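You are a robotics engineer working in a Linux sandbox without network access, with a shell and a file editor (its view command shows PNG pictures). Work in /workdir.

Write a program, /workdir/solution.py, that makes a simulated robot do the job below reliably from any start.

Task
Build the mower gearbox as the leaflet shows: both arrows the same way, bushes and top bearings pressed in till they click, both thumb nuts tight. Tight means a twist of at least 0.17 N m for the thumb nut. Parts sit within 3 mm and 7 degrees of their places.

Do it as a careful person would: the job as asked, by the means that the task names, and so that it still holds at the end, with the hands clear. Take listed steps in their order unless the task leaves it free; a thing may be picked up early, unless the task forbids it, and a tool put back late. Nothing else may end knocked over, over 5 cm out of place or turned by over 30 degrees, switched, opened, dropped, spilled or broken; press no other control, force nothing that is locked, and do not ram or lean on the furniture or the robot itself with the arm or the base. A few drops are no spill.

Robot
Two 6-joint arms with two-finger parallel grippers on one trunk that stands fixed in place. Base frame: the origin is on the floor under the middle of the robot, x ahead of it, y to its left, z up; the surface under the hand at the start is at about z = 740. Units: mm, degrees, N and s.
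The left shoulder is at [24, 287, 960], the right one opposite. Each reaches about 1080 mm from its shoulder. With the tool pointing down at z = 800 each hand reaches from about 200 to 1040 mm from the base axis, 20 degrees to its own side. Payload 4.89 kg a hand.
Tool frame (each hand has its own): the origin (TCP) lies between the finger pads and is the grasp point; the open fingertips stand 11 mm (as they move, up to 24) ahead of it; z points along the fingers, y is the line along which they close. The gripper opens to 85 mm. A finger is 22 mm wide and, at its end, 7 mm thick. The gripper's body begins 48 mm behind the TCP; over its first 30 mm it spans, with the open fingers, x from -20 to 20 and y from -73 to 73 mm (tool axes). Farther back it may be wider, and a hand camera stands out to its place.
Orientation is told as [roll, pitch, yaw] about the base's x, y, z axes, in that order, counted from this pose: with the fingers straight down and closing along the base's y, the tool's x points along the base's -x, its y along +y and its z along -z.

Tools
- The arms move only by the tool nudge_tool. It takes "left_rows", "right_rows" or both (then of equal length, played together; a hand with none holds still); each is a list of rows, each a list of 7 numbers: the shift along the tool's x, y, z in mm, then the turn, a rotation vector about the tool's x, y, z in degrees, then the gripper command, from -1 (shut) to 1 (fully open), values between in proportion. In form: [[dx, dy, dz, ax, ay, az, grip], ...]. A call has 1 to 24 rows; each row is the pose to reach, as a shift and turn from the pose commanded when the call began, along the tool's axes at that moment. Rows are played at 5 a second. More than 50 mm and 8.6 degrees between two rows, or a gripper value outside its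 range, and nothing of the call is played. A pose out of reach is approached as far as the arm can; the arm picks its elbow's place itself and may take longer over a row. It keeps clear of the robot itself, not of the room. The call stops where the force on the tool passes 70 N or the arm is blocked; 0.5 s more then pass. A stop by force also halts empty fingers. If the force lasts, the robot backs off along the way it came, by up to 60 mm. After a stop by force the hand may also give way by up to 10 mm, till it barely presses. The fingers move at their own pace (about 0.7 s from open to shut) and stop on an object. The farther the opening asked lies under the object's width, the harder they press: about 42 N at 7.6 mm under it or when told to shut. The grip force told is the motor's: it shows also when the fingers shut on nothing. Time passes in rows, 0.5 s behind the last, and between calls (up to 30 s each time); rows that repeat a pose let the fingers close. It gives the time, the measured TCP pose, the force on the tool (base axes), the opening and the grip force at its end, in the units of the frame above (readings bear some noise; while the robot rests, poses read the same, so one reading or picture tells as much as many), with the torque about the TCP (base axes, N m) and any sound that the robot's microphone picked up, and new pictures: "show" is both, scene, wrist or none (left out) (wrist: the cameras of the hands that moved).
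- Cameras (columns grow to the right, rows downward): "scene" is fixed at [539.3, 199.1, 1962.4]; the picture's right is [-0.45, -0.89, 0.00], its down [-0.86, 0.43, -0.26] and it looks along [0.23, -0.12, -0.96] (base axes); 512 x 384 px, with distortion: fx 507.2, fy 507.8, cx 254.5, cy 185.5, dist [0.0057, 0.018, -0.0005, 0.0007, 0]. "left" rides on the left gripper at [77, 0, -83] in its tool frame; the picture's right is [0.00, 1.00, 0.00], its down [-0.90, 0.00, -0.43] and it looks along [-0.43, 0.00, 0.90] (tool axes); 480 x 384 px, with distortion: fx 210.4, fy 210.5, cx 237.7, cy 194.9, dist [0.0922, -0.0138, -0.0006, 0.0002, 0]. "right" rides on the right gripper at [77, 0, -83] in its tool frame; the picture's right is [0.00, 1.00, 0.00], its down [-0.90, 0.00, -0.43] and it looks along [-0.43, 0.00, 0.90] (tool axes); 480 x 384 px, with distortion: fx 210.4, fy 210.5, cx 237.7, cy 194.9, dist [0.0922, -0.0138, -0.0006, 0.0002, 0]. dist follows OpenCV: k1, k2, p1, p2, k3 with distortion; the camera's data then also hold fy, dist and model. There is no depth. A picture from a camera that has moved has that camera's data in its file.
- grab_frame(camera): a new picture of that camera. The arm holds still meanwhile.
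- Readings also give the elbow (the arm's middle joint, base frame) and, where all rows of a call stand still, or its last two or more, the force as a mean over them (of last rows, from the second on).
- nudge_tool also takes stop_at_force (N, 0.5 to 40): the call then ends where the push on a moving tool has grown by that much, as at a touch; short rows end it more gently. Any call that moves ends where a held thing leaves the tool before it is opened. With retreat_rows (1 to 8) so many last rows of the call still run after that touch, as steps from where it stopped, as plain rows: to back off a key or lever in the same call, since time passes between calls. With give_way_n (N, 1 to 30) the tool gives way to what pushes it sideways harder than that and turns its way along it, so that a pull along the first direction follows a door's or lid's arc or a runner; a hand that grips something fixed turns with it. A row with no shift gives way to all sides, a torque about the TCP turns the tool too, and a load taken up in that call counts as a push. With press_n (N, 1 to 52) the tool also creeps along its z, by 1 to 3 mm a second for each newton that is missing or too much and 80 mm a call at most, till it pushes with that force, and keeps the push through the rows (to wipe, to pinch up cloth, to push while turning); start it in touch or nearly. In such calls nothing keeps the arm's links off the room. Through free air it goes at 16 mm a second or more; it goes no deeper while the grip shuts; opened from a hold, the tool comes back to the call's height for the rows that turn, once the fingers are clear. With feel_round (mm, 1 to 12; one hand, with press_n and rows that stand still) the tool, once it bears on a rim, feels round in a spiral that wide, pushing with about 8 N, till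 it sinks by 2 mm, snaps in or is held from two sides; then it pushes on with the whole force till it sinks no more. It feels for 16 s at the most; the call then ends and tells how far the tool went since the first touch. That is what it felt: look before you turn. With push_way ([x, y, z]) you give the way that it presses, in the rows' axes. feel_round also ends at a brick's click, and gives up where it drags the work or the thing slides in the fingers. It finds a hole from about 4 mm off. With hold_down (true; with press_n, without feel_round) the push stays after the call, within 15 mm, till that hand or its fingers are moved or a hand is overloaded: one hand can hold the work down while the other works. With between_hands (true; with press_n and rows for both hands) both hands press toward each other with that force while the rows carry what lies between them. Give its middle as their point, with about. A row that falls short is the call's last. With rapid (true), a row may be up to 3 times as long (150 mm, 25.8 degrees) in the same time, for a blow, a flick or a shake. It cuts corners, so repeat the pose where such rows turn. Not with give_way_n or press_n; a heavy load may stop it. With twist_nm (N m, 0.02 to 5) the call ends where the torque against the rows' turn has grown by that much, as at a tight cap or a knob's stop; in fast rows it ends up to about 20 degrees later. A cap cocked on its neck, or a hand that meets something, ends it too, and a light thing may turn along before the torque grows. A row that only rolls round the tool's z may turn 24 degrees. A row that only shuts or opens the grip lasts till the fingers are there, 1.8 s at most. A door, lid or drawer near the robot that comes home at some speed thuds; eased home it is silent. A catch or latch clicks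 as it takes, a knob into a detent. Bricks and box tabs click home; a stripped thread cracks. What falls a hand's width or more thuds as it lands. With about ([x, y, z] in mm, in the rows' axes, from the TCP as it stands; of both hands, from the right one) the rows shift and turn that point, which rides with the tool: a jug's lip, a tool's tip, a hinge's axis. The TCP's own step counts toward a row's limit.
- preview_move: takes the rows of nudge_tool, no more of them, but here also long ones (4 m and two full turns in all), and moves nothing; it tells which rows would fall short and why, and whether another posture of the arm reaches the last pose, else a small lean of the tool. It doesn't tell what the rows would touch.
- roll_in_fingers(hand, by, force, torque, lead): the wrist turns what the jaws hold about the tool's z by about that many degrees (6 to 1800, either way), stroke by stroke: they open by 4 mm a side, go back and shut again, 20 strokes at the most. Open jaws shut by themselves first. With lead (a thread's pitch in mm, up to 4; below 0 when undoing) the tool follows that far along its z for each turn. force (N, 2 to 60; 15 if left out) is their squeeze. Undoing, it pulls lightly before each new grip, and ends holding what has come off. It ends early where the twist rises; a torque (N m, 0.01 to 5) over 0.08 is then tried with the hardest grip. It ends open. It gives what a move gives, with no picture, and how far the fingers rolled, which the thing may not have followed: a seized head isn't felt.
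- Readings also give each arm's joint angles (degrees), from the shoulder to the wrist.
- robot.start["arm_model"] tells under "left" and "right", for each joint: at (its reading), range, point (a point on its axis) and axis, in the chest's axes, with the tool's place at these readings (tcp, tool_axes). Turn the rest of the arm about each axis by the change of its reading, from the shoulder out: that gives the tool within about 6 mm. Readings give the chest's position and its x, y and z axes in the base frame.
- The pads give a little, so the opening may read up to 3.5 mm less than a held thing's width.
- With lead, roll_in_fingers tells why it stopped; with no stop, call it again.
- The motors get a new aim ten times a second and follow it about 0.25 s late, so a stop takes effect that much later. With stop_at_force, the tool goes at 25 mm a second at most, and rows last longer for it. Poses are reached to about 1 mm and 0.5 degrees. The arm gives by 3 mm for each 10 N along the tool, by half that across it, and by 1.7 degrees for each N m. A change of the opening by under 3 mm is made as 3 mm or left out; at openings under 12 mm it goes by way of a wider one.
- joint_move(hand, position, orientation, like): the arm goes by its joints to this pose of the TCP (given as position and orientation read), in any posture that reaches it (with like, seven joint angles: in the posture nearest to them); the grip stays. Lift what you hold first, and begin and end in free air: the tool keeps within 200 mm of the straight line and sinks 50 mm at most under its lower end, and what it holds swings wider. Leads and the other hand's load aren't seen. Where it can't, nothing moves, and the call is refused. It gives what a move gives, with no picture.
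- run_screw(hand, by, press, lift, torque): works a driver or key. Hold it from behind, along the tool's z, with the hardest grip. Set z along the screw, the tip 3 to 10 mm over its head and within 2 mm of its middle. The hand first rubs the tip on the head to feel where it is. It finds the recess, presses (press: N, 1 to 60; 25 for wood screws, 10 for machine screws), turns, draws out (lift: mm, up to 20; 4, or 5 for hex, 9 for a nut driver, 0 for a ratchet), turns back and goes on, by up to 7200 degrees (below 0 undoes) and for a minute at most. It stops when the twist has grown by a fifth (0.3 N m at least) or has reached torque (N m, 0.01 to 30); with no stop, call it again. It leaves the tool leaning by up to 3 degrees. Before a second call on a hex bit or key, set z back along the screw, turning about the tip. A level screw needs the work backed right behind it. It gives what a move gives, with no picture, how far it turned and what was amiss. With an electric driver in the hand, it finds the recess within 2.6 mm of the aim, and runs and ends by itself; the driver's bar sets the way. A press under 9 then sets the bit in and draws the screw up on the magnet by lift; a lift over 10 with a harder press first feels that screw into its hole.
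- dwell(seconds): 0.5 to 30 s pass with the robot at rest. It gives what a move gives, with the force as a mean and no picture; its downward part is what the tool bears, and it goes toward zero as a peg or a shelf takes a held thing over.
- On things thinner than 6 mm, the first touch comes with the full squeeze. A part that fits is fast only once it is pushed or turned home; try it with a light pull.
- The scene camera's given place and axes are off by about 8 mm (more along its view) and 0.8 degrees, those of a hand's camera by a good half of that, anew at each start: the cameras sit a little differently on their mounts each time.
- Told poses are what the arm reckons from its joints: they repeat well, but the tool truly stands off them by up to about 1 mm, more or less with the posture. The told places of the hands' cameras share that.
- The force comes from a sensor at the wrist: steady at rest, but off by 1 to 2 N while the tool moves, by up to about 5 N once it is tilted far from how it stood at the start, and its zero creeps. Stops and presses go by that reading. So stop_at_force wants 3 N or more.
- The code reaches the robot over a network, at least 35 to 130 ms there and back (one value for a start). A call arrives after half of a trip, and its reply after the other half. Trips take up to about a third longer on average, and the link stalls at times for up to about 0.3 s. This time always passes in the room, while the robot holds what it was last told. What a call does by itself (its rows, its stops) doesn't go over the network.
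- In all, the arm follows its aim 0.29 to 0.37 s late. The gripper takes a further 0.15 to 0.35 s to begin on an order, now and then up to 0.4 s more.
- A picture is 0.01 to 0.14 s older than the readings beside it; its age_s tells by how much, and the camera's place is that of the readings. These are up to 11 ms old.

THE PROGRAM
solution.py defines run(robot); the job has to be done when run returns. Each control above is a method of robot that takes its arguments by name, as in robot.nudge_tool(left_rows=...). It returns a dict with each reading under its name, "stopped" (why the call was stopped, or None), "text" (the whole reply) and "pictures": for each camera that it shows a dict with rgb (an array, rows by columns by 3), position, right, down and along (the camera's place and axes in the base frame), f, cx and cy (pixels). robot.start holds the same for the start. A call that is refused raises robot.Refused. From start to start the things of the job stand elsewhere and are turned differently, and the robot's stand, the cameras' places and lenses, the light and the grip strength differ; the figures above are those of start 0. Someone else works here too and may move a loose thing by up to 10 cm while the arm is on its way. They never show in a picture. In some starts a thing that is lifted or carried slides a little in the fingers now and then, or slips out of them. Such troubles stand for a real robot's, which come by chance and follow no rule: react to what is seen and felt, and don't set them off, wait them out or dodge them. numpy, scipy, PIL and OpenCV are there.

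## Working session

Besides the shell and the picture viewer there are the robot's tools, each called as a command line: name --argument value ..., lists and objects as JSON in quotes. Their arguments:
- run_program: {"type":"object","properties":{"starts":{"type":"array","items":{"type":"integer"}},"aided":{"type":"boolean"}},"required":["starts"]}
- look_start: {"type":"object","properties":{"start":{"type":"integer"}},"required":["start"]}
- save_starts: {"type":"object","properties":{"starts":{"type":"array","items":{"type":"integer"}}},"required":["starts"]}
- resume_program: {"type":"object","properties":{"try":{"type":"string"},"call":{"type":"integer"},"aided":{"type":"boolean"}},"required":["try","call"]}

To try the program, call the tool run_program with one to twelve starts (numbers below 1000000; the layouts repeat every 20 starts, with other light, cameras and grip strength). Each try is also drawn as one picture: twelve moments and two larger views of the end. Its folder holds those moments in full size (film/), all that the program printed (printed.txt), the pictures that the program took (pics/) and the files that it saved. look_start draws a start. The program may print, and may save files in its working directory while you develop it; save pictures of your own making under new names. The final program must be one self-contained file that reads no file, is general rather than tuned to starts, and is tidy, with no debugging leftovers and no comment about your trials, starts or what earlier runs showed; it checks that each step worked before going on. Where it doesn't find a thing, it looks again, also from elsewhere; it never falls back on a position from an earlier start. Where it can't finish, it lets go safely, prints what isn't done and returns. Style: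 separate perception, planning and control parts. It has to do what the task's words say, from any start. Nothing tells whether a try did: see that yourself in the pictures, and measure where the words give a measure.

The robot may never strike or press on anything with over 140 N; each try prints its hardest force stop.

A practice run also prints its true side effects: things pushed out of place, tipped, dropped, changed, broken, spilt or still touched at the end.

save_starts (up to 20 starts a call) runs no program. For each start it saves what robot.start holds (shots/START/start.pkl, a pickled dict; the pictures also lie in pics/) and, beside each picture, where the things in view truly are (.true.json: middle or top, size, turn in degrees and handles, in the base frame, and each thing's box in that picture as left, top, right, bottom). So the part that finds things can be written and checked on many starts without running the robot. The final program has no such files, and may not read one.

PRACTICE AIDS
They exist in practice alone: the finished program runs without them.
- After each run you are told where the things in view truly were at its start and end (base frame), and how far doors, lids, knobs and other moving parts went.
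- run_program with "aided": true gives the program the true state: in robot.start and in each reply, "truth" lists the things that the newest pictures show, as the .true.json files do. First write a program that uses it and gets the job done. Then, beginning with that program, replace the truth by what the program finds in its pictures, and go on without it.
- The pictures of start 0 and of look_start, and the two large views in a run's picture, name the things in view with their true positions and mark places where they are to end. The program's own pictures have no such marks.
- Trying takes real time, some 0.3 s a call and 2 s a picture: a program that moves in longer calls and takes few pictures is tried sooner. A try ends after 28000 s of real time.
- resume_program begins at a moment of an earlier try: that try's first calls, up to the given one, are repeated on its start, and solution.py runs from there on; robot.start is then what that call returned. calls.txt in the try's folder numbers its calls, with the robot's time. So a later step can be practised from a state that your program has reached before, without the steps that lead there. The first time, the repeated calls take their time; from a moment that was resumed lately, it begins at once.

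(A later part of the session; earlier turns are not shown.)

```bash
cd /workdir; cat src/40_job.py
```

```text
# ----------------------------------------------------------------------------------------------
# The job
# ----------------------------------------------------------------------------------------------

class Job:
    """The leaflet's steps, each tried again where it goes wrong."""

    def __init__(self, robot):
        self.scene = Scene()
        self.crew = Crew(robot, self.scene)
        self.arms = self.crew.arms
        self.scout = Scout(self.crew)
        self.unproven, self.second_looks, self.cover_home = set(), set(), None

    def steps(self):
        def building_in(seats):
            return [(seat.kind.name, partial(self.build_in, seat)) for seat in seats]

        return ([('stock-taking', self.scout.take_stock), ('base', self.place_base)]
                + building_in(BUSH_SEATS + DOWEL_SEATS + SHAFT_SEATS + GEAR_SEATS)
                + [('check of the bushes', self.reseat_bushes), ('cover', self.mount_cover)]
                + building_in(NUT_SEATS + BEARING_SEATS + [PULLEY_SEAT]))

    def attempt(self, name, step):
        self.scene.felt.clear()
        for _ in range(12):
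            try:
                self.free_hands()
                self.scout.settle_doubts()
                return step()
            except Setback as setback:
                print(f'{name}: {setback}')
        raise Unfinished('it went wrong too often')

    def free_hands(self):
        for arm in self.arms:
            if arm.hold and arm.hold.kind is COVER:
                cover, yaw = self.cover_home
                self.crew.set_down(arm, cover.point(BODY_MIDDLE), yaw)
                self.scene.cover = cover
            elif arm.hold:
                self.set_aside(arm, doubt=arm.hold.kind in RINGS)

    def set_aside(self, arm, banned=None, doubt=False):
        """Sets the part in the hand on a free spot. With doubt, or if it is laid down, it is looked at again before it is used."""
        hold = arm.hold
        takers = self.arms if banned else builders(self.arms, self.scene.base, 20) or self.arms
        place = plan_set_down(arm, self.scene, takers, banned) or plan_set_down(arm, self.scene, self.arms)
        if place is None:
            raise Unfinished(f'there is no room to set the {hold.kind.name} down')
        self.crew.set_down(arm, *place)
        self.scene.loose.append(Part(hold.kind, *place, hold.lean))
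        if doubt or hold.lean:
            self.scene.doubted.append(self.scene.loose[-1])

    def take(self, part, grasp):
        scene = self.scene
        if grasp.look:
            self.scout.confirm_part(part, grasp)
            if room_to_descend(grasp.arm.reach, grasp.hold, part.foot, grasp.yaw, scene.obstacles(part)) < 2:
                raise Setback(f'something stands in the way of the {part.kind.name}')
        try:
            self.crew.pick(grasp.arm, grasp.hold, part.foot, grasp.yaw)
        except Setback:
            scene.disprove(part)
            raise
        scene.loose.remove(part)
        scene.disproved.clear()
        scene.felt.clear()
        self.crew.lift(grasp.arm)

    def shift(self, part, banned=None):
        """Moves a part to a free place in good reach, and turns it towards upright if it has fallen over."""
        kind, obstacles = part.kind, self.scene.obstacles(part)
        if part.tilt:
            grasp = plan_turn(self.arms, part, obstacles)
        else:
            heights = (3.5,) * (kind in RINGS and not kind.cores) + (kind.grip_height,)
            grasp = plan_grasp(self.arms, part, [upright_hold(kind, tilt, height) for tilt in TILTS for height in heights], obstacles)
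        if grasp is None:
            return self.make_room(part)
        self.take(part, grasp)
        grasp.arm.hold = grasp.arm.hold.turned(grasp.turn)
        self.set_aside(grasp.arm, banned)

    def make_room(self, part):
        """Moves away a neighbour that keeps the fingers from a part."""
        if self.scene.felt:
            return self.scene.felt.clear()
        for other in sorted(self.scene.loose, key=lambda other: apart(other.foot, part.foot)):
            holds = [upright_hold(other.kind, tilt) for tilt in TILTS]
            if other is not part and apart(other.foot, part.foot) < 130 and not other.tilt:
                if grasp := plan_grasp(self.arms, other, holds, self.scene.obstacles(other)):
                    self.take(other, grasp)
                    return self.set_aside(grasp.arm, lambda spots, _: np.linalg.norm(spots - part.foot, axis=1) < 150)
        self.scene.disprove(part)
        raise Setback(f'there is no way to take the {part.kind.name}')

    def fetch(self, seat):
        """Takes a part for this seat in such a way that it can be put in. Gives the grasp."""
        kind, scene = seat.kind, self.scene
        holds = [upright_hold(kind, tilt) for tilt in TILTS if kind in SHAFTS or abs(tilt) <= STEEPEST_MOUNT * (kind is not NUT)]
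        for _ in range(6):
            if not any(part.kind is kind for part in scene.loose):
                scene.lose(kind, scene.base.place)
            self.scout.settle_doubts()
            parts = sorted((part for part in scene.loose if part.kind is kind), key=lambda part: not part.tilt)
            grasps = {part: plan_grasp(self.arms, part, holds, scene.obstacles(part), lambda arm, hold: plan_mount(arm.reach, scene, seat, hold))
                      for part in parts if not parts[0].tilt}
            if grasp := cheapest(grasps.values()):
                self.take(next(part for part in parts if grasps[part] is grasp), grasp)
                return grasp
            self.shift(parts[0])
        raise Setback(f'the {kind.name} is not yet ready to be taken')

    def build_in(self, seat):
        if seat not in self.scene.filled:
            self.mount(seat)
        if seat.snaps:
            self.press_home(seat)
        elif seat.kind is NUT:
            self.check_nut(seat)
        elif seat in self.unproven and seat.kind.radius > PRESS_OPENING / 2:
            self.check_seated(seat)

    def mount(self, seat):
        grasp = self.fetch(seat)
        arm, hold, plan = grasp.arm, grasp.arm.hold, plan_mount(grasp.arm.reach, self.scene, seat, grasp.hold)
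        if plan is None:
            raise Setback(f'there is no way to put the {seat.kind.name} in')
        yaw, look = plan
        self.crew.heard('snap')
        proven = self.crew.insert(arm, seat, self.scout.measure(BASE, arm, look), yaw)
        self.scene.filled.append(seat)
        if seat.kind is NUT:
            proven = self.crew.screw_down(arm)
        self.unproven = self.unproven - {seat} if proven else self.unproven | {seat}
        self.crew.let_go(arm, hold.opening, hold.hover)

    def take_back(self, seat, reason):
        """Gives a part up as built in, so that it is looked for and put in anew."""
        self.scene.filled.remove(seat)
        self.scene.lose(seat.kind, self.scene.in_seat(seat).foot)
        raise Setback(f'the {seat.kind.name} {reason}')

    def bear_on(self, seat):
        """Sets the fingers on a part that is built in. Gives the arm, and how far the part stands over its place."""
        plan = plan_press(sorted(self.arms, key=lambda arm: arm.parked), self.scene, seat)
        if plan is None:
            self.place_base()
            raise Setback(f'the {seat.kind.name} is out of reach')
        arm, yaw, look = plan
        if arm is not self.scout.measured_by:
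            self.scout.measure(BASE, arm, look, 32)
        return arm, self.crew.bear_on(arm, self.scene.base.point(seat.along, 0, seat.height + seat.kind.height), yaw)

    def press_home(self, seat):
        arm, proud = self.bear_on(seat)
        snapped = -2 < proud < 7 and (self.crew.heard('snap') or self.crew.press(arm, (22, 32, 42, 50)))
        self.crew.withdraw(arm)
        if not snapped:
            self.doubt_seat(seat, 'did not click')

    def check_seated(self, seat):
        arm, proud = self.bear_on(seat)
        self.crew.withdraw(arm)
        if abs(proud) > 2:
            self.doubt_seat(seat, 'is not down in its place')

    def doubt_seat(self, seat, reason):
        """Has the gearbox measured again; if that has been done for this part already, the part is taken out."""
        if seat in self.second_looks:
            self.second_looks.remove(seat)
            self.take_back(seat, reason)
        self.second_looks.add(seat)
        self.scout.measured_by = None
        raise Setback(f'the {seat.kind.name} {reason}')

    def check_nut(self, seat):
        """Feels whether a thumb nut is down on the cover, and turns it on if it is not or did not get tight."""
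        arm, proud = self.bear_on(seat)
        self.crew.withdraw(arm)
        if proud < -2:
            self.doubt_seat(seat, 'is not on its stud')
        if proud > 2 or seat in self.unproven:
            hold = upright_hold(NUT, 0)
            self.crew.close_on(arm, hold, self.scene.in_seat(seat).foot + proud * UP, arm.pose.yaw)
            self.unproven = self.unproven - {seat} if self.crew.screw_down(arm) else self.unproven | {seat}
            self.crew.let_go(arm, hold.opening, hold.hover)
            raise Setback('a thumb nut needed more turns')

    def reseat_bushes(self):
        """If a bush was heard to come loose under the gears, presses on their hubs till each is home."""
        if any('pop' in sound for sound in self.crew.sounds):
            for seat in GEAR_SEATS[1:]:
                arm, proud = self.bear_on(seat)
                if -2 < proud < 5:
                    self.crew.press(arm, (22, 32, 42))
                self.crew.withdraw(arm)

    def bring_nearer(self, body, half, alongs, suits):
        """Slides the base or the cover to a place that suits, or clears the way for that."""
        scene, frame = self.scene, getattr(self.scene, body.name)
        rings = [part for part in scene.loose if part.kind in RINGS]
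        studs = [frame.world(STUD_POINTS)] * (body is BASE)
        for shift, blocking in plan_slides(frame, half, suits, scene.obstacles(body, *rings), rings)[:40]:
            others = scene.obstacles(body, *blocking)

            def usable(arm, hold, foot, yaw):
                return all(room_to_descend(arm.reach, hold, foot + share * shift, yaw, others) >= 5 for share in np.linspace(1, 0.1, 10))

            if grasp := plan_body_grasp(self.arms, body, frame, alongs, 40, np.concatenate([others] + studs), usable):
                break
        else:
            return
        for part in blocking:
            self.scout.settle_doubts()
            self.shift(part, lambda spots, radius: swept_gap(spots, frame, half, shift) < radius + 26)
        if not blocking:
            measured = self.scout.measure(body, grasp.arm, grasp.look, grasp.hold.opening)
            if apart(measured.place, frame.place) < 6:
                grasp.yaw += measured.yaw - frame.yaw
                setattr(scene, body.name, self.crew.slide(measured, grasp, shift))
                self.scout.measure(body, grasp.arm, grasp.look.moved(shift))

    def place_base(self):
        """Brings the base where both arms can work on it upright, or else one of them."""
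        for wanted, _ in itertools.product((2, 1), range(6)):
            if len(builders(self.arms, self.scene.base, 22)) >= wanted:
                return
            self.bring_nearer(BASE, BASE_HALF, BODY_MIDDLE + np.arange(-54, 55, 18), lambda base: len(builders(self.arms, base, 30)) >= wanted)
        raise Unfinished('the base cannot be brought within reach')

    def mount_cover(self):
        scene, crew = self.scene, self.crew

        def reaches_seat(arm, hold, cover, yaw):
            pose = hold.pose(scene.base.point(BODY_MIDDLE, 0, DECK_TOP), yaw + scene.base.yaw - cover.yaw)
            return arm.reach.holds(pose) and arm.reach.holds(pose.raised(96))

        def suits(cover):
            hold = upright_hold(COVER, 0)
            return any(arm.reach.holds(hold.pose(cover.point(BODY_MIDDLE, 0, 34), yaw), 30) and reaches_seat(arm, hold, cover, yaw)
                       for arm in self.arms for yaw in (cover.yaw, cover.yaw + 180))

        if not scene.cover:
            self.scout.search_body(COVER)
        for _ in range(5):
            grasp = plan_body_grasp(self.arms, COVER, scene.cover, [BODY_MIDDLE], 16, scene.obstacles(COVER),
                                    lambda arm, hold, _, yaw: reaches_seat(arm, hold, scene.cover, yaw))
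            if grasp:
                break
            self.bring_nearer(COVER, COVER_HALF, BODY_MIDDLE + np.arange(-72, 73, 18), suits)
        else:
            raise Unfinished('the cover cannot be brought within reach')
        arm, hold, turn = grasp.arm, grasp.hold, grasp.yaw - scene.cover.yaw
        look = plan_look(arm.reach, scene.base.point(BODY_MIDDLE, 0, DECK_TOP), scene.base.yaw + turn, hold.tilt,
                         (215, 240, 270), hold.opening, scene.obstacles(), slants=(0, 8, 16, 24))
        on_base = apart(scene.cover.place, scene.base.place) < 6
        base = scene.base if on_base or not look else self.scout.measure(BASE, arm, look[1], hold.opening)
        cover = self.scout.measure(COVER, arm, grasp.look, hold.opening)
        crew.pick(arm, hold, cover.point(BODY_MIDDLE), cover.yaw + turn)
        scene.cover, self.cover_home = None, (cover, cover.yaw + turn)
        crew.lift(arm)
        if not crew.insert(arm, COVER_SEAT, base, base.yaw + turn):
            arm.rise(96, 6)
            raise Setback('the cover does not go right down')
        scene.covered = True
        crew.let_go(arm, hold.opening, 30)

    def finish(self):
        """Sets down whatever is still held and takes the hands clear."""
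        for action in [self.free_hands] * 2 + [partial(self.crew.park, arm) for arm in self.arms]:
            try:
                action()
            except (Setback, Unfinished) as trouble:
                print(f'clearing up: {trouble}')


def run(robot):
    job = Job(robot)
    steps = job.steps()
    for done, (name, step) in enumerate(steps):
        try:
            job.attempt(name, step)
        except Unfinished as reason:
            print(f'Stopped at the {name}: {reason}. Not done: {", ".join(name for name, _ in steps[done:])}.')
            break
    else:
        print('The gearbox is built.')
    job.finish()
```

```bash
cd /workdir; cat src/30_arm.py src/32_crew.py
```

```text
# ----------------------------------------------------------------------------------------------
# Control: one arm
# ----------------------------------------------------------------------------------------------

class Setback(Exception):
    """A step went wrong in a way that another attempt may mend."""


class Unfinished(Exception):
    """The job cannot go on."""


class Arm:
    """Moves one arm. It keeps track of the pose last commanded, from which the robot counts each call's rows."""

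    def __init__(self, robot, side, sounds):
        self.robot, self.side, self.sounds = robot, side, sounds
        self.outward = 1 if side == 'left' else -1
        self.reach = Reach(robot.start['arm_model'][side], np.array(robot.start['chest position']))
        self.camera = Camera()
        self.opening, self.hold, self.parked = FULL_OPENING, None, False
        self.read(robot.start)
        self.aim_where_it_is()

    def read(self, reply):
        self.stopped = reply.get('stopped') or ''
        self.position = np.array(reply[f'{self.side}_position'], float)
        self.axes = Rotation.from_euler('xyz', reply[f'{self.side}_orientation'], degrees=True).as_matrix() @ TOOL_DOWN
        self.force = np.array(reply[f'{self.side}_wrist_force'], float)
        self.width = reply[f'{self.side}_grip_width']
        self.sounds += re.findall(r'heard: (.*)', reply.get('text', ''))

    def call(self, control, **arguments):
        self.parked = False
        try:
            self.read(getattr(self.robot, control)(**arguments))
        except self.robot.Refused as refusal:
            raise Setback(f'the robot refused a move: {refusal}') from None

    def aim_where_it_is(self):
        self.aim, self.arrivals = (self.position, self.axes), 1

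    def refine_aim(self, pose):
        """Averages out what is left of the doubt about the commanded pose since the last stop."""
        self.arrivals = min(self.arrivals + 1, 8)
        turn = Rotation.from_matrix(self.axes @ pose.axes.T).as_rotvec() / self.arrivals
        self.aim = pose.position + (self.position - pose.position) / self.arrivals, Rotation.from_rotvec(turn).as_matrix() @ pose.axes

    @property
    def pose(self):
        place, axes = self.aim
        yaw = np.degrees(np.arctan2(-axes[0, 1], axes[1, 1]))
        return self.reach.unwound(Pose(place, yaw, np.degrees(np.arctan2(axes[:, 2] @ heading(yaw), -axes[2, 2]))))

    @property
    def held_foot(self):
        return self.position + self.axes @ self.hold.middle - self.hold.kind.depth(self.hold.lean) * UP

    @property
    def tips_z(self):
        return self.position[2] - fingertip_lead(self.width)

    def row(self, pose):
        place, axes = self.aim
        turn = Rotation.from_matrix(axes.T @ pose.axes).as_rotvec(degrees=True)
        return [float(value) for value in (*axes.T @ (pose.position - place), *turn, 2 * self.opening / FULL_OPENING - 1)]

    def follow(self, poses, **options):
        """Plays the poses as rows and tells whether the last was reached."""
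        for first in range(0, len(poses), 24):
            chunk = poses[first:first + 24]
            self.call('nudge_tool', **{f'{self.side}_rows': [self.row(pose) for pose in chunk]}, **options)
            halted = self.stopped and 'hold nothing' not in self.stopped
            if halted or 'press_n' in options or np.linalg.norm(self.position - chunk[-1].position) > 4:
                self.aim_where_it_is()
                return False
            self.refine_aim(chunk[-1])
        return True

    def move(self, goal, step=25.0, **options):
        """Goes straight to a pose. A push that ends on the way counts as a lost load, so the move is taken up again."""
        for _ in range(3):
            arrived = self.follow(line(self.pose, self.reach.unwound(goal), step), **options)
            if arrived or 'left the tool' not in self.stopped:
                break
        return arrived

    def rise(self, height, step=15.0, **options):
        return self.move(self.reach.nearest(self.pose.raised(height)), step, **options)

    def set_opening(self, opening):
        self.opening = float(np.clip(opening, 0, FULL_OPENING))
        self.follow([self.pose] * 2)

    def look(self):
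        picture = self.robot.grab_frame(camera=self.side)['pictures'][self.side]
        return View(picture, self.camera, self.position, self.axes, self.width)


# ----------------------------------------------------------------------------------------------
# Control: handling things
# ----------------------------------------------------------------------------------------------

TOUCH = 4.0
PRESS_OPENING = 13.5
NUT_TORQUE = 0.26


def descent(start, end, careful, fast=4.5):
    """Falling heights from start to end, close together round the careful ones."""
    heights = [max(start, end + 0.1)]
    while heights[-1] > end:
        ahead = min((heights[-1] - height for height in careful if heights[-1] > height - 3), default=99)
        heights.append(max(heights[-1] - np.clip(ahead - 2, 1.0, fast), end))
    return heights[1:]


class Crew:
    """Both arms among the things on the bench. One works while the other stands aside."""

    def __init__(self, robot, scene):
        self.scene, self.sounds = scene, []
        self.arms = [Arm(robot, side, self.sounds) for side in ('left', 'right')]

    def heard(self, sound):
        """Whether the microphone has picked up this sound since it was last asked for."""
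        count = len(self.sounds)
        self.sounds[:] = [each for each in self.sounds if sound not in each]
        return len(self.sounds) < count

    def travel(self, arm, goal, opening=None):
        opening = arm.opening if opening is None or arm.hold else opening
        for _ in range(3):
            openings = [arm.hold.width] if arm.hold else [arm.opening, opening]
            legs = plan_route(arm.reach, arm.pose, goal, openings, self.scene.obstacles(), arm.hold)
            if legs is None:
                raise Setback(f'the {arm.side} arm finds no clear way')
            up, across, down = (leg + leg[-1:] for leg in legs)
            if opening != arm.opening:
                if not arm.follow(up, rapid=True):
                    continue
                arm.opening, up = opening, []
            arrived = arm.follow(up + across + down, rapid=True)
            self.check_hold(arm)
            if arrived:
                return
        raise Setback(f'the {arm.side} arm is held up on its way')

    def park(self, arm):
        if not arm.parked:
            self.travel(arm, Pose(np.array([560.0, 520.0 * arm.outward, 1000.0])))
            arm.parked = True

    def go(self, arm, goal, opening=None):
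        for other in self.arms:
            if other is not arm:
                self.park(other)
        self.travel(arm, goal, opening)

    def look_from(self, arm, pose, opening=None):
        self.go(arm, pose, opening)
        return arm.look()

    def check_hold(self, arm):
        hold = arm.hold
        if hold and 'left the tool' in arm.stopped:
            arm.follow([arm.pose] * 4)
        if hold and abs(arm.width - hold.width) > 3.5:
            self.scene.lose(hold.kind, arm.held_foot, arm.pose.yaw)
            self.let_go(arm, hold.opening, 20)
            raise Setback(f'the {hold.kind.name} has slipped out of the fingers')

    def close_on(self, arm, hold, foot, yaw):
        """Comes down round a thing and shuts the fingers on it. For a very low grip, the fingertips first feel for the floor."""
        pose = hold.pose(foot, yaw)
        self.go(arm, pose.raised(hold.hover), hold.opening)
        if abs(arm.width - hold.opening) > 3:
            arm.set_opening(hold.opening)
        growth = (fingertip_lead(hold.width) - fingertip_lead(hold.opening)) * heading(hold.tilt)[0]
        floor = -hold.tips - growth
        end, careful = (floor - 2.5, [floor]) if hold.tips < 2.5 else (0.0, [])
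        if not arm.follow([pose.raised(height) for height in descent(hold.hover, end, careful, 3.5)], stop_at_force=4.5):
            if arm.position[2] - pose.position[2] > max(careful, default=0.0) + 2.8:
                tips = [arm.position + arm.axes @ [0, side * (arm.width / 2 + 4), fingertip_lead(arm.width)] for side in (-1, 1)]
                self.scene.felt[:] = tips
                arm.move(pose.raised(hold.hover), 15)
                raise Setback('the fingers met something on their way down')
            arm.move(pose.at_height(arm.position[2] + growth + 0.7))
        arm.set_opening(0)
        if not -hold.slack < arm.width - hold.width < 2.5:
            self.let_go(arm, hold.opening, hold.hover)
            raise Setback(f'the fingers did not find the {hold.kind.name}')

    def pick(self, arm, hold, foot, yaw):
        self.close_on(arm, hold, foot, yaw)
        middle = arm.axes.T @ (foot + hold.kind.depth(hold.lean) * UP - arm.position)
        arm.hold = replace(hold, width=arm.width, middle=middle * [1, 0, 1])

    def lift(self, arm):
        hold, start = arm.hold, arm.pose
        lifted = arm.rise(34, 6, stop_at_force=20)
        self.check_hold(arm)
        if not lifted and arm.position[2] < start.position[2] + 25:
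            arm.move(start, 4, stop_at_force=TOUCH)
            self.scene.lose(hold.kind, arm.held_foot, arm.pose.yaw)
            self.let_go(arm, hold.opening, hold.hover)
            raise Setback(f'the {hold.kind.name} is caught on something')

    def let_go(self, arm, opening, rise):
        arm.hold = None
        arm.set_opening(opening)
        arm.rise(rise)

    def lower(self, arm, place, yaw, end, careful):
        """Lowers the load over a place till it touches or its foot is at the height end. Gives the height reached."""
        start = arm.held_foot[2] - place[2]
        poses = [arm.hold.pose(place + height * UP, yaw) for height in descent(start, end, careful)]
        if not arm.follow(poses, stop_at_force=TOUCH + (arm.hold.kind is COVER)):
            self.check_hold(arm)
            arm.move(arm.hold.pose(np.r_[place[:2], arm.held_foot[2] + 0.3], yaw))
        self.check_hold(arm)
        return arm.held_foot[2] - place[2]

    def set_down(self, arm, spot, yaw):
        hold = arm.hold
        self.go(arm, hold.pose(spot + 34 * UP, yaw))
        landing = max(-hold.tips, 0)
        height = self.lower(arm, spot, yaw, landing - 3.5, [landing])
        if height > landing + 6 + 6 * len(self.scene.felt):
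            self.scene.felt.append(spot + height * UP)
            arm.rise(20)
            raise Setback(f'something is in the way where the {hold.kind.name} was to stand')
        self.let_go(arm, hold.opening, hold.hover)

    def coax(self, arm):
        """Pushes lightly on a part that sticks in a mouth. If it bears on the rim instead, it feels its way in."""
        start = arm.position[2]
        arm.follow([arm.pose] * 8, press_n=8, push_way=[float(value) for value in -arm.axes[2]])
        self.check_hold(arm)
        if arm.position[2] > start - 3:
            arm.follow([arm.pose] * 2, press_n=8, feel_round=4, push_way=[float(value) for value in -arm.axes[2]])
            self.check_hold(arm)

    def insert(self, arm, seat, base, yaw):
        """Lowers the part in the hand into its seat. Tells whether it was felt to arrive, rather than just to be well in."""
        hold, place = arm.hold, base.point(seat.along)
        rest = THREAD_START if seat.kind is NUT else seat.height + 1.5 * seat.snaps
        gates = seat.entries + (seat.teeth,) * bool(seat.teeth)
        over = hold.pose(place + (gates[0] + 10) * UP, yaw)
        self.go(arm, over)
        free, turned, easings, coaxings = arm.force, yaw, 3, 2
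        swings = [8, -8, 16, -16, 4, -4, 12, -12]
        while (height := self.lower(arm, place, turned, rest - 4.5, (*gates, rest, rest - 2))) > rest + 2.3:
            push = (arm.force - free) * [1, 1, 0]
            if np.linalg.norm(push) > 1.6 and easings:
                place, easings = place + 0.2 * push, easings - 1
            elif height < gates[-1] - 5:
                return False
            elif height < seat.teeth + 4 and swings:
                arm.move(hold.pose(place + (height + 1.5) * UP, turned))
                turned = yaw + swings.pop(0)
                arm.move(hold.pose(place + (height + 1.5) * UP, turned))
            elif coaxings and height > seat.teeth + 4:
                self.coax(arm)
                place, coaxings = np.r_[arm.held_foot[:2], place[2]], coaxings - 1
            else:
                break
        if height > rest + 2.3 or (height < rest - 3.8 and arm.force[2] < free[2] + 2):
            arm.move(arm.pose.at_height(over.position[2]), 5)
            self.check_hold(arm)
            raise Setback(f'the {seat.kind.name} does not go into its place')
        return True

    def bear_on(self, arm, top, yaw):
        """Sets the nearly shut fingers on a part's top, a shaft between them. Gives how far over top they touch."""
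        def tips_at(height):
            return Pose(top + (height + fingertip_lead(PRESS_OPENING)) * UP, yaw)

        self.go(arm, tips_at(36), 32)
        if arm.move(tips_at(14), 6, stop_at_force=TOUCH):
            arm.set_opening(PRESS_OPENING)
            arm.follow([tips_at(height) for height in descent(14, -3.5, [1], 2.5)], stop_at_force=TOUCH)
        return arm.tips_z - top[2]

    def press(self, arm, forces):
        """Pushes down harder step by step till something snaps in. Tells whether it did."""
        for force in forces:
            arm.follow([arm.pose] * 6, press_n=force)
            if self.heard('snap'):
                return True
        return False

    def withdraw(self, arm):
        arm.rise(4)
        arm.set_opening(32)
        arm.rise(32)

    def screw_down(self, arm):
        """Turns the nut between the fingers down its stud. Tells whether it got tight."""
        arm.hold = None
        for _ in range(5):
            arm.call('roll_in_fingers', hand=arm.side, by=1800, force=15, torque=NUT_TORQUE, lead=THREAD_PITCH)
            arm.aim_where_it_is()
            arm.opening = arm.width
            if 'twist' in arm.stopped or arm.tips_z < BENCH_Z + NUT_SEATS[0].height + 1:
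                break
        return 'rose to the torque' in arm.stopped

    def slide(self, frame, grasp, shift):
        """Draws the base or the cover over the bench. Gives the frame where it should be then."""
        arm, hold = grasp.arm, grasp.hold
        self.close_on(arm, hold, frame.point(grasp.along), grasp.yaw)
        start = arm.pose
        arm.follow(line(start, start.moved(shift), 5), stop_at_force=18)
        shift = (arm.position - start.position) * [1, 1, 0]
        self.let_go(arm, hold.opening, 30)
        return frame.moved(shift)
```

```bash
cd /workdir; cat src/38_scout.py src/16_strays.py
```

```text
# ----------------------------------------------------------------------------------------------
# Control: looking
# ----------------------------------------------------------------------------------------------

SURVEY_SHIFTS = ((0, 0), (40, -80), (-35, 60))


class Scout:
    """Looks for things with the hands' cameras and keeps the scene up to date."""

    def __init__(self, crew):
        self.crew, self.scene, self.arms = crew, crew.scene, crew.arms
        self.shifts, self.measured_by = itertools.cycle(SURVEY_SHIFTS), None

    def survey(self):
        """Pictures of the whole bench, from other places each time."""
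        shift, views = next(self.shifts), []
        for arm in self.arms[::-1]:
            own = [self.crew.look_from(arm, pose, FULL_OPENING) for pose in survey_poses(arm, shift)]
            if not arm.camera.wood.any():
                learn_wood(own)
            views += own
        return views

    def views_round(self, point):
        return [self.crew.look_from(arm, pose, FULL_OPENING) for arm, pose in plan_overviews(self.arms, point, self.scene.obstacles())]

    def close_ups(self, guess):
        self.scene.loose.append(guess)
        try:
            looks = plan_overviews(self.arms, guess.middle, self.scene.obstacles(), close=True)
            return [self.crew.look_from(arm, pose, FULL_OPENING) for arm, pose in looks]
        finally:
            self.scene.loose.remove(guess)

    def widening_looks(self, place):
        """Sets of pictures: first of a place, then of the whole bench."""
        for look in (partial(self.views_round, place + 20 * UP), self.survey) * 2:
            if views := look():
                yield views

    def take_stock(self):
        """Finds the base, learns the cameras' mounts on it, and then finds everything else."""
        scene, views = self.scene, self.survey()
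        base = find_body(views, base_outline, greyness, 12, BASE_HALF, (-12.0, -6.0, 0.0, 6.0, 12.0))
        if base is None:
            raise Setback('the base is not in sight')
        for arm in self.arms:
            own = [self.crew.look_from(arm, pose) for pose in calibration_poses(arm, np.r_[base.point(BODY_MIDDLE)[:2], BENCH_Z + DECK_TOP])]
            base = calibrate(own, base)
            if base is None:
                raise Setback(f'the {arm.side} camera gives no steady place for the base')
            views += own
        for view in views:
            view.mount(view.camera.error)
        scene.base, scene.leaflet = base, find_leaflet(views, base)
        self.add_missing(views)
        for _ in range(2):
            if scene.missing() or not scene.cover or not scene.rack:
                self.add_missing(self.survey())

    def add_missing(self, views):
        scene = self.scene
        scene.cover = scene.cover or find_body(views, cover_outline, redness, COVER_SHOULDER, COVER_HALF)
        if not scene.rack and (rack := find_rack(views)):
            scene.rack = rack
            scene.loose += [Part(seat.kind, rack.point(x, 0, RACK_FLOOR)) for x, seat in zip(RACK_HOLES, SHAFT_SEATS)]
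        scene.add_missing(find_rings(views))

    def confirm_part(self, part, grasp):
        """Measures a standing part from close by, and takes in what has changed round it."""
        view = self.crew.look_from(grasp.arm, grasp.look, grasp.hold.opening)
        foot = locate_part(view, part.kind, part.foot, 8)
        if foot is None:
            self.scene.doubted.append(part)
            raise Setback(f'the {part.kind.name} is not where it was')
        part.foot = foot
        self.scene.note_moved(find_rings([view]))

    def measure(self, body, arm, pose, opening=None):
        """Measures the base or the cover with this arm's camera."""
        scene, view = self.scene, self.crew.look_from(arm, pose, opening)
        frame = track_body(view, *((scene.gearbox_outline, scene.base) if body is BASE else (cover_outline, scene.cover)))
        if frame is None:
            scene.doubted.append(body)
            raise Setback(f'the {body.name} is not where it was')
        setattr(scene, body.name, frame)
        if body is BASE:
            self.measured_by = arm
        return frame

    def settle_doubts(self):
        """Finds again whatever has been missed or dropped."""
        doubted = self.scene.doubted
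        while doubted:
            thing = doubted[0]
            search = self.search_part if isinstance(thing, Part) else self.search_body
            search(thing)
            doubted[:] = [other for other in doubted if other is not thing]

    def search_body(self, body):
        scene = self.scene
        if body is COVER:
            signs = cover_outline, redness, COVER_SHOULDER, COVER_HALF, (0.0, 9.0, 18.0)
        elif scene.covered:
            signs = scene.gearbox_outline, redness, DECK_TOP + COVER_SHOULDER, COVER_HALF
        else:
            signs = scene.gearbox_outline, greyness, 12, BASE_HALF
        last = getattr(scene, body.name) or scene.base
        for views in self.widening_looks(last.place):
            if frame := find_body(views, *signs):
                raised = frame.place[2] > BENCH_Z + 4
                setattr(scene, body.name, frame if raised else Frame(np.r_[frame.place[:2], BENCH_Z], frame.yaw))
                self.measured_by = None
                return
        raise Unfinished(f'the {body.name} cannot be found')

    def search_part(self, part):
        """Finds a part that may have moved or fallen over, and how it lies. The longer it takes, the less sure a sighting need be."""
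        scene, found = self.scene, []
        for sure, views in zip((1.05, 0.85, 0.75, 0.65), self.widening_looks(part.foot)):
            if part.kind in SHAFTS and scene.rack:
                scene.move_rack(track_rack(views, scene.rack) or scene.rack)
            ground = scene.ground(part)
            guesses = [guess.part for guess in find_strays(views, part.kind, part.foot, ground)]
            for guess in [guess for guess in guesses if not any(alike(guess, each.part) for each in found)][:2]:
                close = self.close_ups(guess)
                found.append(examine(close if len(close) > 1 else close + views, guess, ground))
                if found[-1].score > 1.05:
                    break
            best = max(found, key=lambda sighting: sighting.score, default=None)
            if best and best.score > sure:
                part.foot, part.yaw, part.tilt = best.part.foot, best.part.yaw, best.part.tilt
                return
        scene.loose.remove(part)
        raise Unfinished(f'the {part.kind.name} cannot be found')


# ----------------------------------------------------------------------------------------------
# Perception: parts that have been dropped or moved
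# ----------------------------------------------------------------------------------------------

TINTS = {'steel': (-0.45, 0.89), 'bronze': (0.73, -0.68), 'brass': (0.0, -1.0)}


class Ground:
    """Where a stray part can be: on the bench or on what stands there, or upright in one of its perches."""

    def __init__(self, base, supports, perches, others, disproved):
        self.base, self.perches, self.others, self.disproved = base, perches, others, disproved
        self.studs = np.array([base.point(along) for along in STUDS])
        supports = supports[np.linalg.norm(supports[:, None, :2] - self.studs[:, :2], axis=2).min(1) > 4.5]
        self.heights, self.tree = np.r_[supports[:, 2], BENCH_Z], cKDTree(supports[:, :2])

    def under(self, points):
        nearest = self.tree.query(points[:, :2], 8, distance_upper_bound=5.0)[1]
        return np.c_[points[:, :2], self.heights[nearest].max(1)]

    def gap(self, point):
        return self.tree.query(point[:2])[0]

    def free(self, part):
        at_stud = part.kind not in (DOWEL, NUT) and min(apart(part.foot, stud) for stud in self.studs) < 9
        return not at_stud and all(np.linalg.norm(part.middle - other.middle) > 9 for other in self.others)

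    def distrust(self, part):
        """Marks against a sighting: the fingers have not found a part like it, or it may be the base's grey flange."""
        on_flange = beside(part.foot, self.base, BASE_HALF) < 2 and beside(part.foot, self.base, COVER_HALF) > 0
        return 0.12 * sum(alike(part, other) for other in self.disproved) + 0.25 * (on_flange and abs(part.tilt - 90) < 8)


def alike(a, b):
    agreement = a.axes[:, 2] @ b.axes[:, 2]
    return a.kind is b.kind and np.linalg.norm(a.foot - b.foot) < 6 and (abs(agreement) if a.kind.alike_both_ways else agreement) > 0.8


def tint(metal, hues):
    """How far colours are off the wood's, towards a metal's: from about 0 to 1."""
    return np.clip(hues @ np.float32(TINTS[metal]) / 0.35, -0.3, 1)


@lru_cache(maxsize=8)
def picture_tint(view, metal):
    return tint(metal, view.hues(np.indices(view.rgb.shape[1::-1]).T).astype(np.float32))


@lru_cache
def tinted_tiers(kind, standing):
    """The rims of the tiers that show a part's colour. The side of a standing shaft only mirrors the wood."""
    tiers = ((kind.height - 3, kind.height, kind.radius),) if standing and kind in SHAFTS else kind.cores + kind.walls
    return np.array([np.concatenate([Outline.circle((0, 0, z), radius, count=20).points for z in (bottom, top)]) for bottom, top, radius in tiers])


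def stands_out(view, part, shifts):
    """For each shift of a part, how well its silhouette matches a patch of its colour in the picture (up to 1)."""
    rims = tinted_tiers(part.kind, part.tilt == 0) @ part.axes.T + part.origin
    hulls, middle = view.project(rims), rims.mean((0, 1))
    margin = 2 + round(4 * view.focus[0] / np.linalg.norm(middle - view.eye))
    corner = np.floor(np.min(hulls, (0, 1))) - margin
    size = np.ceil(np.max(hulls, (0, 1)) - corner).astype(int) + margin + 1
    cover = np.zeros(size[::-1] * 3, np.uint8)
    for hull in hulls:
        cv2.fillConvexPoly(cover, cv2.convexHull(np.round(3 * (hull - corner) + 1).astype(np.int32)), 255)
    cover = cv2.GaussianBlur(cv2.resize(cover, size, interpolation=cv2.INTER_AREA), (0, 0), 1.0)
    cells = np.argwhere(cv2.distanceTransform((cover < 128).view(np.uint8), cv2.DIST_L2, 3).T < margin)
    cells = cells[view.clear(cells + corner)][::1 + len(cells) * len(shifts) // 100000]
    inside = cover.T[tuple(cells.T)] / 255
    if (inside > 0.5).sum() < 8:
        return np.zeros(len(shifts))
    pixels = cells + corner + (view.project(middle + shifts) - view.project(middle))[:, None]
    tints = view.sample(picture_tint(view, part.kind.metal), pixels)
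    return tints @ (inside - inside.mean()) / len(inside) / np.sqrt((inside.var() + 1e-6) * (tints.var(1) + 0.02))


def weigh(views, part, shifts, blur):
    """The shift of a part that suits the pictures best, by its edges and its silhouette alike."""
    edges, extent = 0.0, 1
    for view in views:
        outline = part.outline(view.eye)
        edges += match(view, outline, shifts, blur)
        extent += max(view.sees(outline.points).sum(), 0.75 * len(outline.points))
    scores = edges / extent + np.mean([stands_out(view, part, shifts) for view in views], 0)
    return Sighting(replace(part, foot=part.foot + shifts[scores.argmax()]), edges[scores.argmax()] / extent, scores.max(), extent)


def rough_sightings(views, kind, tile, ground):
    """For each way that a part can lie on a square of places, where it suits the pictures. The best come first."""
    middle, feet = tile.mean(0), ground.under(tile)
    reach, step = np.ptp(tile[:, 0]), min(20.0, 600.0 / kind.height)
    sightings = [weigh(views, part, level_grid(1, 1.0), 1.5) for part in ground.perches if apart(part.foot, middle) < reach]
    for tilt in kind.rests:
        propped = kind in SHAFTS and tilt % 90
        if not propped or ground.gap(middle) < kind.height / 2 + reach / 2:
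            yaws = np.arange(0, 180 if kind.alike_both_ways and tilt == 90 else 360, step) if tilt % 180 else [0.0]
            sightings += [weigh(views, Part(kind, middle, yaw, tilt), (tile if propped else feet) - middle, 1.5) for yaw in yaws]
    return sorted((sighting for sighting in sightings if ground.free(sighting.part)), key=lambda sighting: -sighting.score)


def settle(views, part, ground):
    """Brings a part's place, and its tilt unless it stands, to where they suit the pictures best."""
    kind = part.kind
    angle = 60 / (kind.height + kind.radius)
    for step in (2.0, 1.0, 1.0, 0.5):
        turns, rises = ([(0, 0), (2, 0), (-2, 0), (0, 1), (0, -1)], (-0.5, 0, 0.5)) if part.tilt % 180 else ([(0, 0)], (0,))
        trials = [Part(kind, part.middle - kind.depth(part.tilt + tilt) * UP, part.yaw + yaw, part.tilt + tilt) for yaw, tilt in np.multiply(turns, angle * step)]
        shifts = np.concatenate([level_grid(step, step / 2) + rise * step * UP for rise in rises])
        best = max((weigh(views, trial, shifts, 0.8) for trial in trials), key=lambda sighting: sighting.score)
        part = best.part
    part.foot[2] = max(part.foot[2], BENCH_Z)
    best.score -= ground.distrust(part) + 0.3 * (len(views) < 2)
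    return best


def find_strays(views, kind, last, ground):
    """Searches pictures for a part that was last known to be at a place. Gives the likeliest sightings first."""
    level = BENCH_Z + min(kind.radius, kind.height / 2)
    specks = Chart(views, partial(tint, kind.metal), level, 7 + 2 * int(kind.radius / 3)).peaks(60)
    specks = [speck for speck in specks if all(apart(speck, other.foot) > other.kind.radius for other in ground.others)]
    tiles = [speck + level_grid(6 + max(kind.radius, kind.height / 2) / 2, 2.0) for speck in specks[:14]]
    tiles += [np.r_[last[:2], BENCH_Z] + shift + level_grid(18, 2.0) for shift in level_grid(36, 36)]
    sightings, found = [], []
    for tile in tiles:
        if near := views_on(views, tile.mean(0) + 10 * UP, 4):
            sightings += [settle(near, rough.part, ground) for rough in rough_sightings(near, kind, tile, ground)[:1]]
    for sighting in sorted(sightings, key=lambda sighting: 0.0005 * min(apart(sighting.part.foot, last), 400) - sighting.score):
        if sighting.score > 0.6 and all(apart(sighting.part.foot, other.part.foot) > 10 for other in found):
            found.append(sighting)
    return found


def examine(views, guess, ground):
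    """Tells from close pictures how a part lies near a guess.

    Of two ways to lie that fit about equally, the one that explains more edges wins, or else standing upright.
    """
    kind, views, chosen = guess.kind, views_on(views, guess.middle, 4), []
    if not views:
        return Sighting(guess, 0.0, 0.0)
    for rough in rough_sightings(views, kind, np.r_[guess.foot[:2], BENCH_Z] + level_grid(9, 1.5), ground):
        rivals = [part for part in chosen if part.tilt == rough.part.tilt]
        if len(rivals) < 2 and not any(alike(rough.part, part) for part in rivals):
            chosen.append(rough.part)
    sightings = [settle(views, part, ground) for part in chosen + [guess]]
    most, steadiness = max(sighting.extent for sighting in sightings), 0.1 if kind.cores else 0.03
    return max(sightings, key=lambda each: each.score + (each.agreement - 0.3) * (each.extent / most - 1) + steadiness * (each.part.tilt == 0))
```

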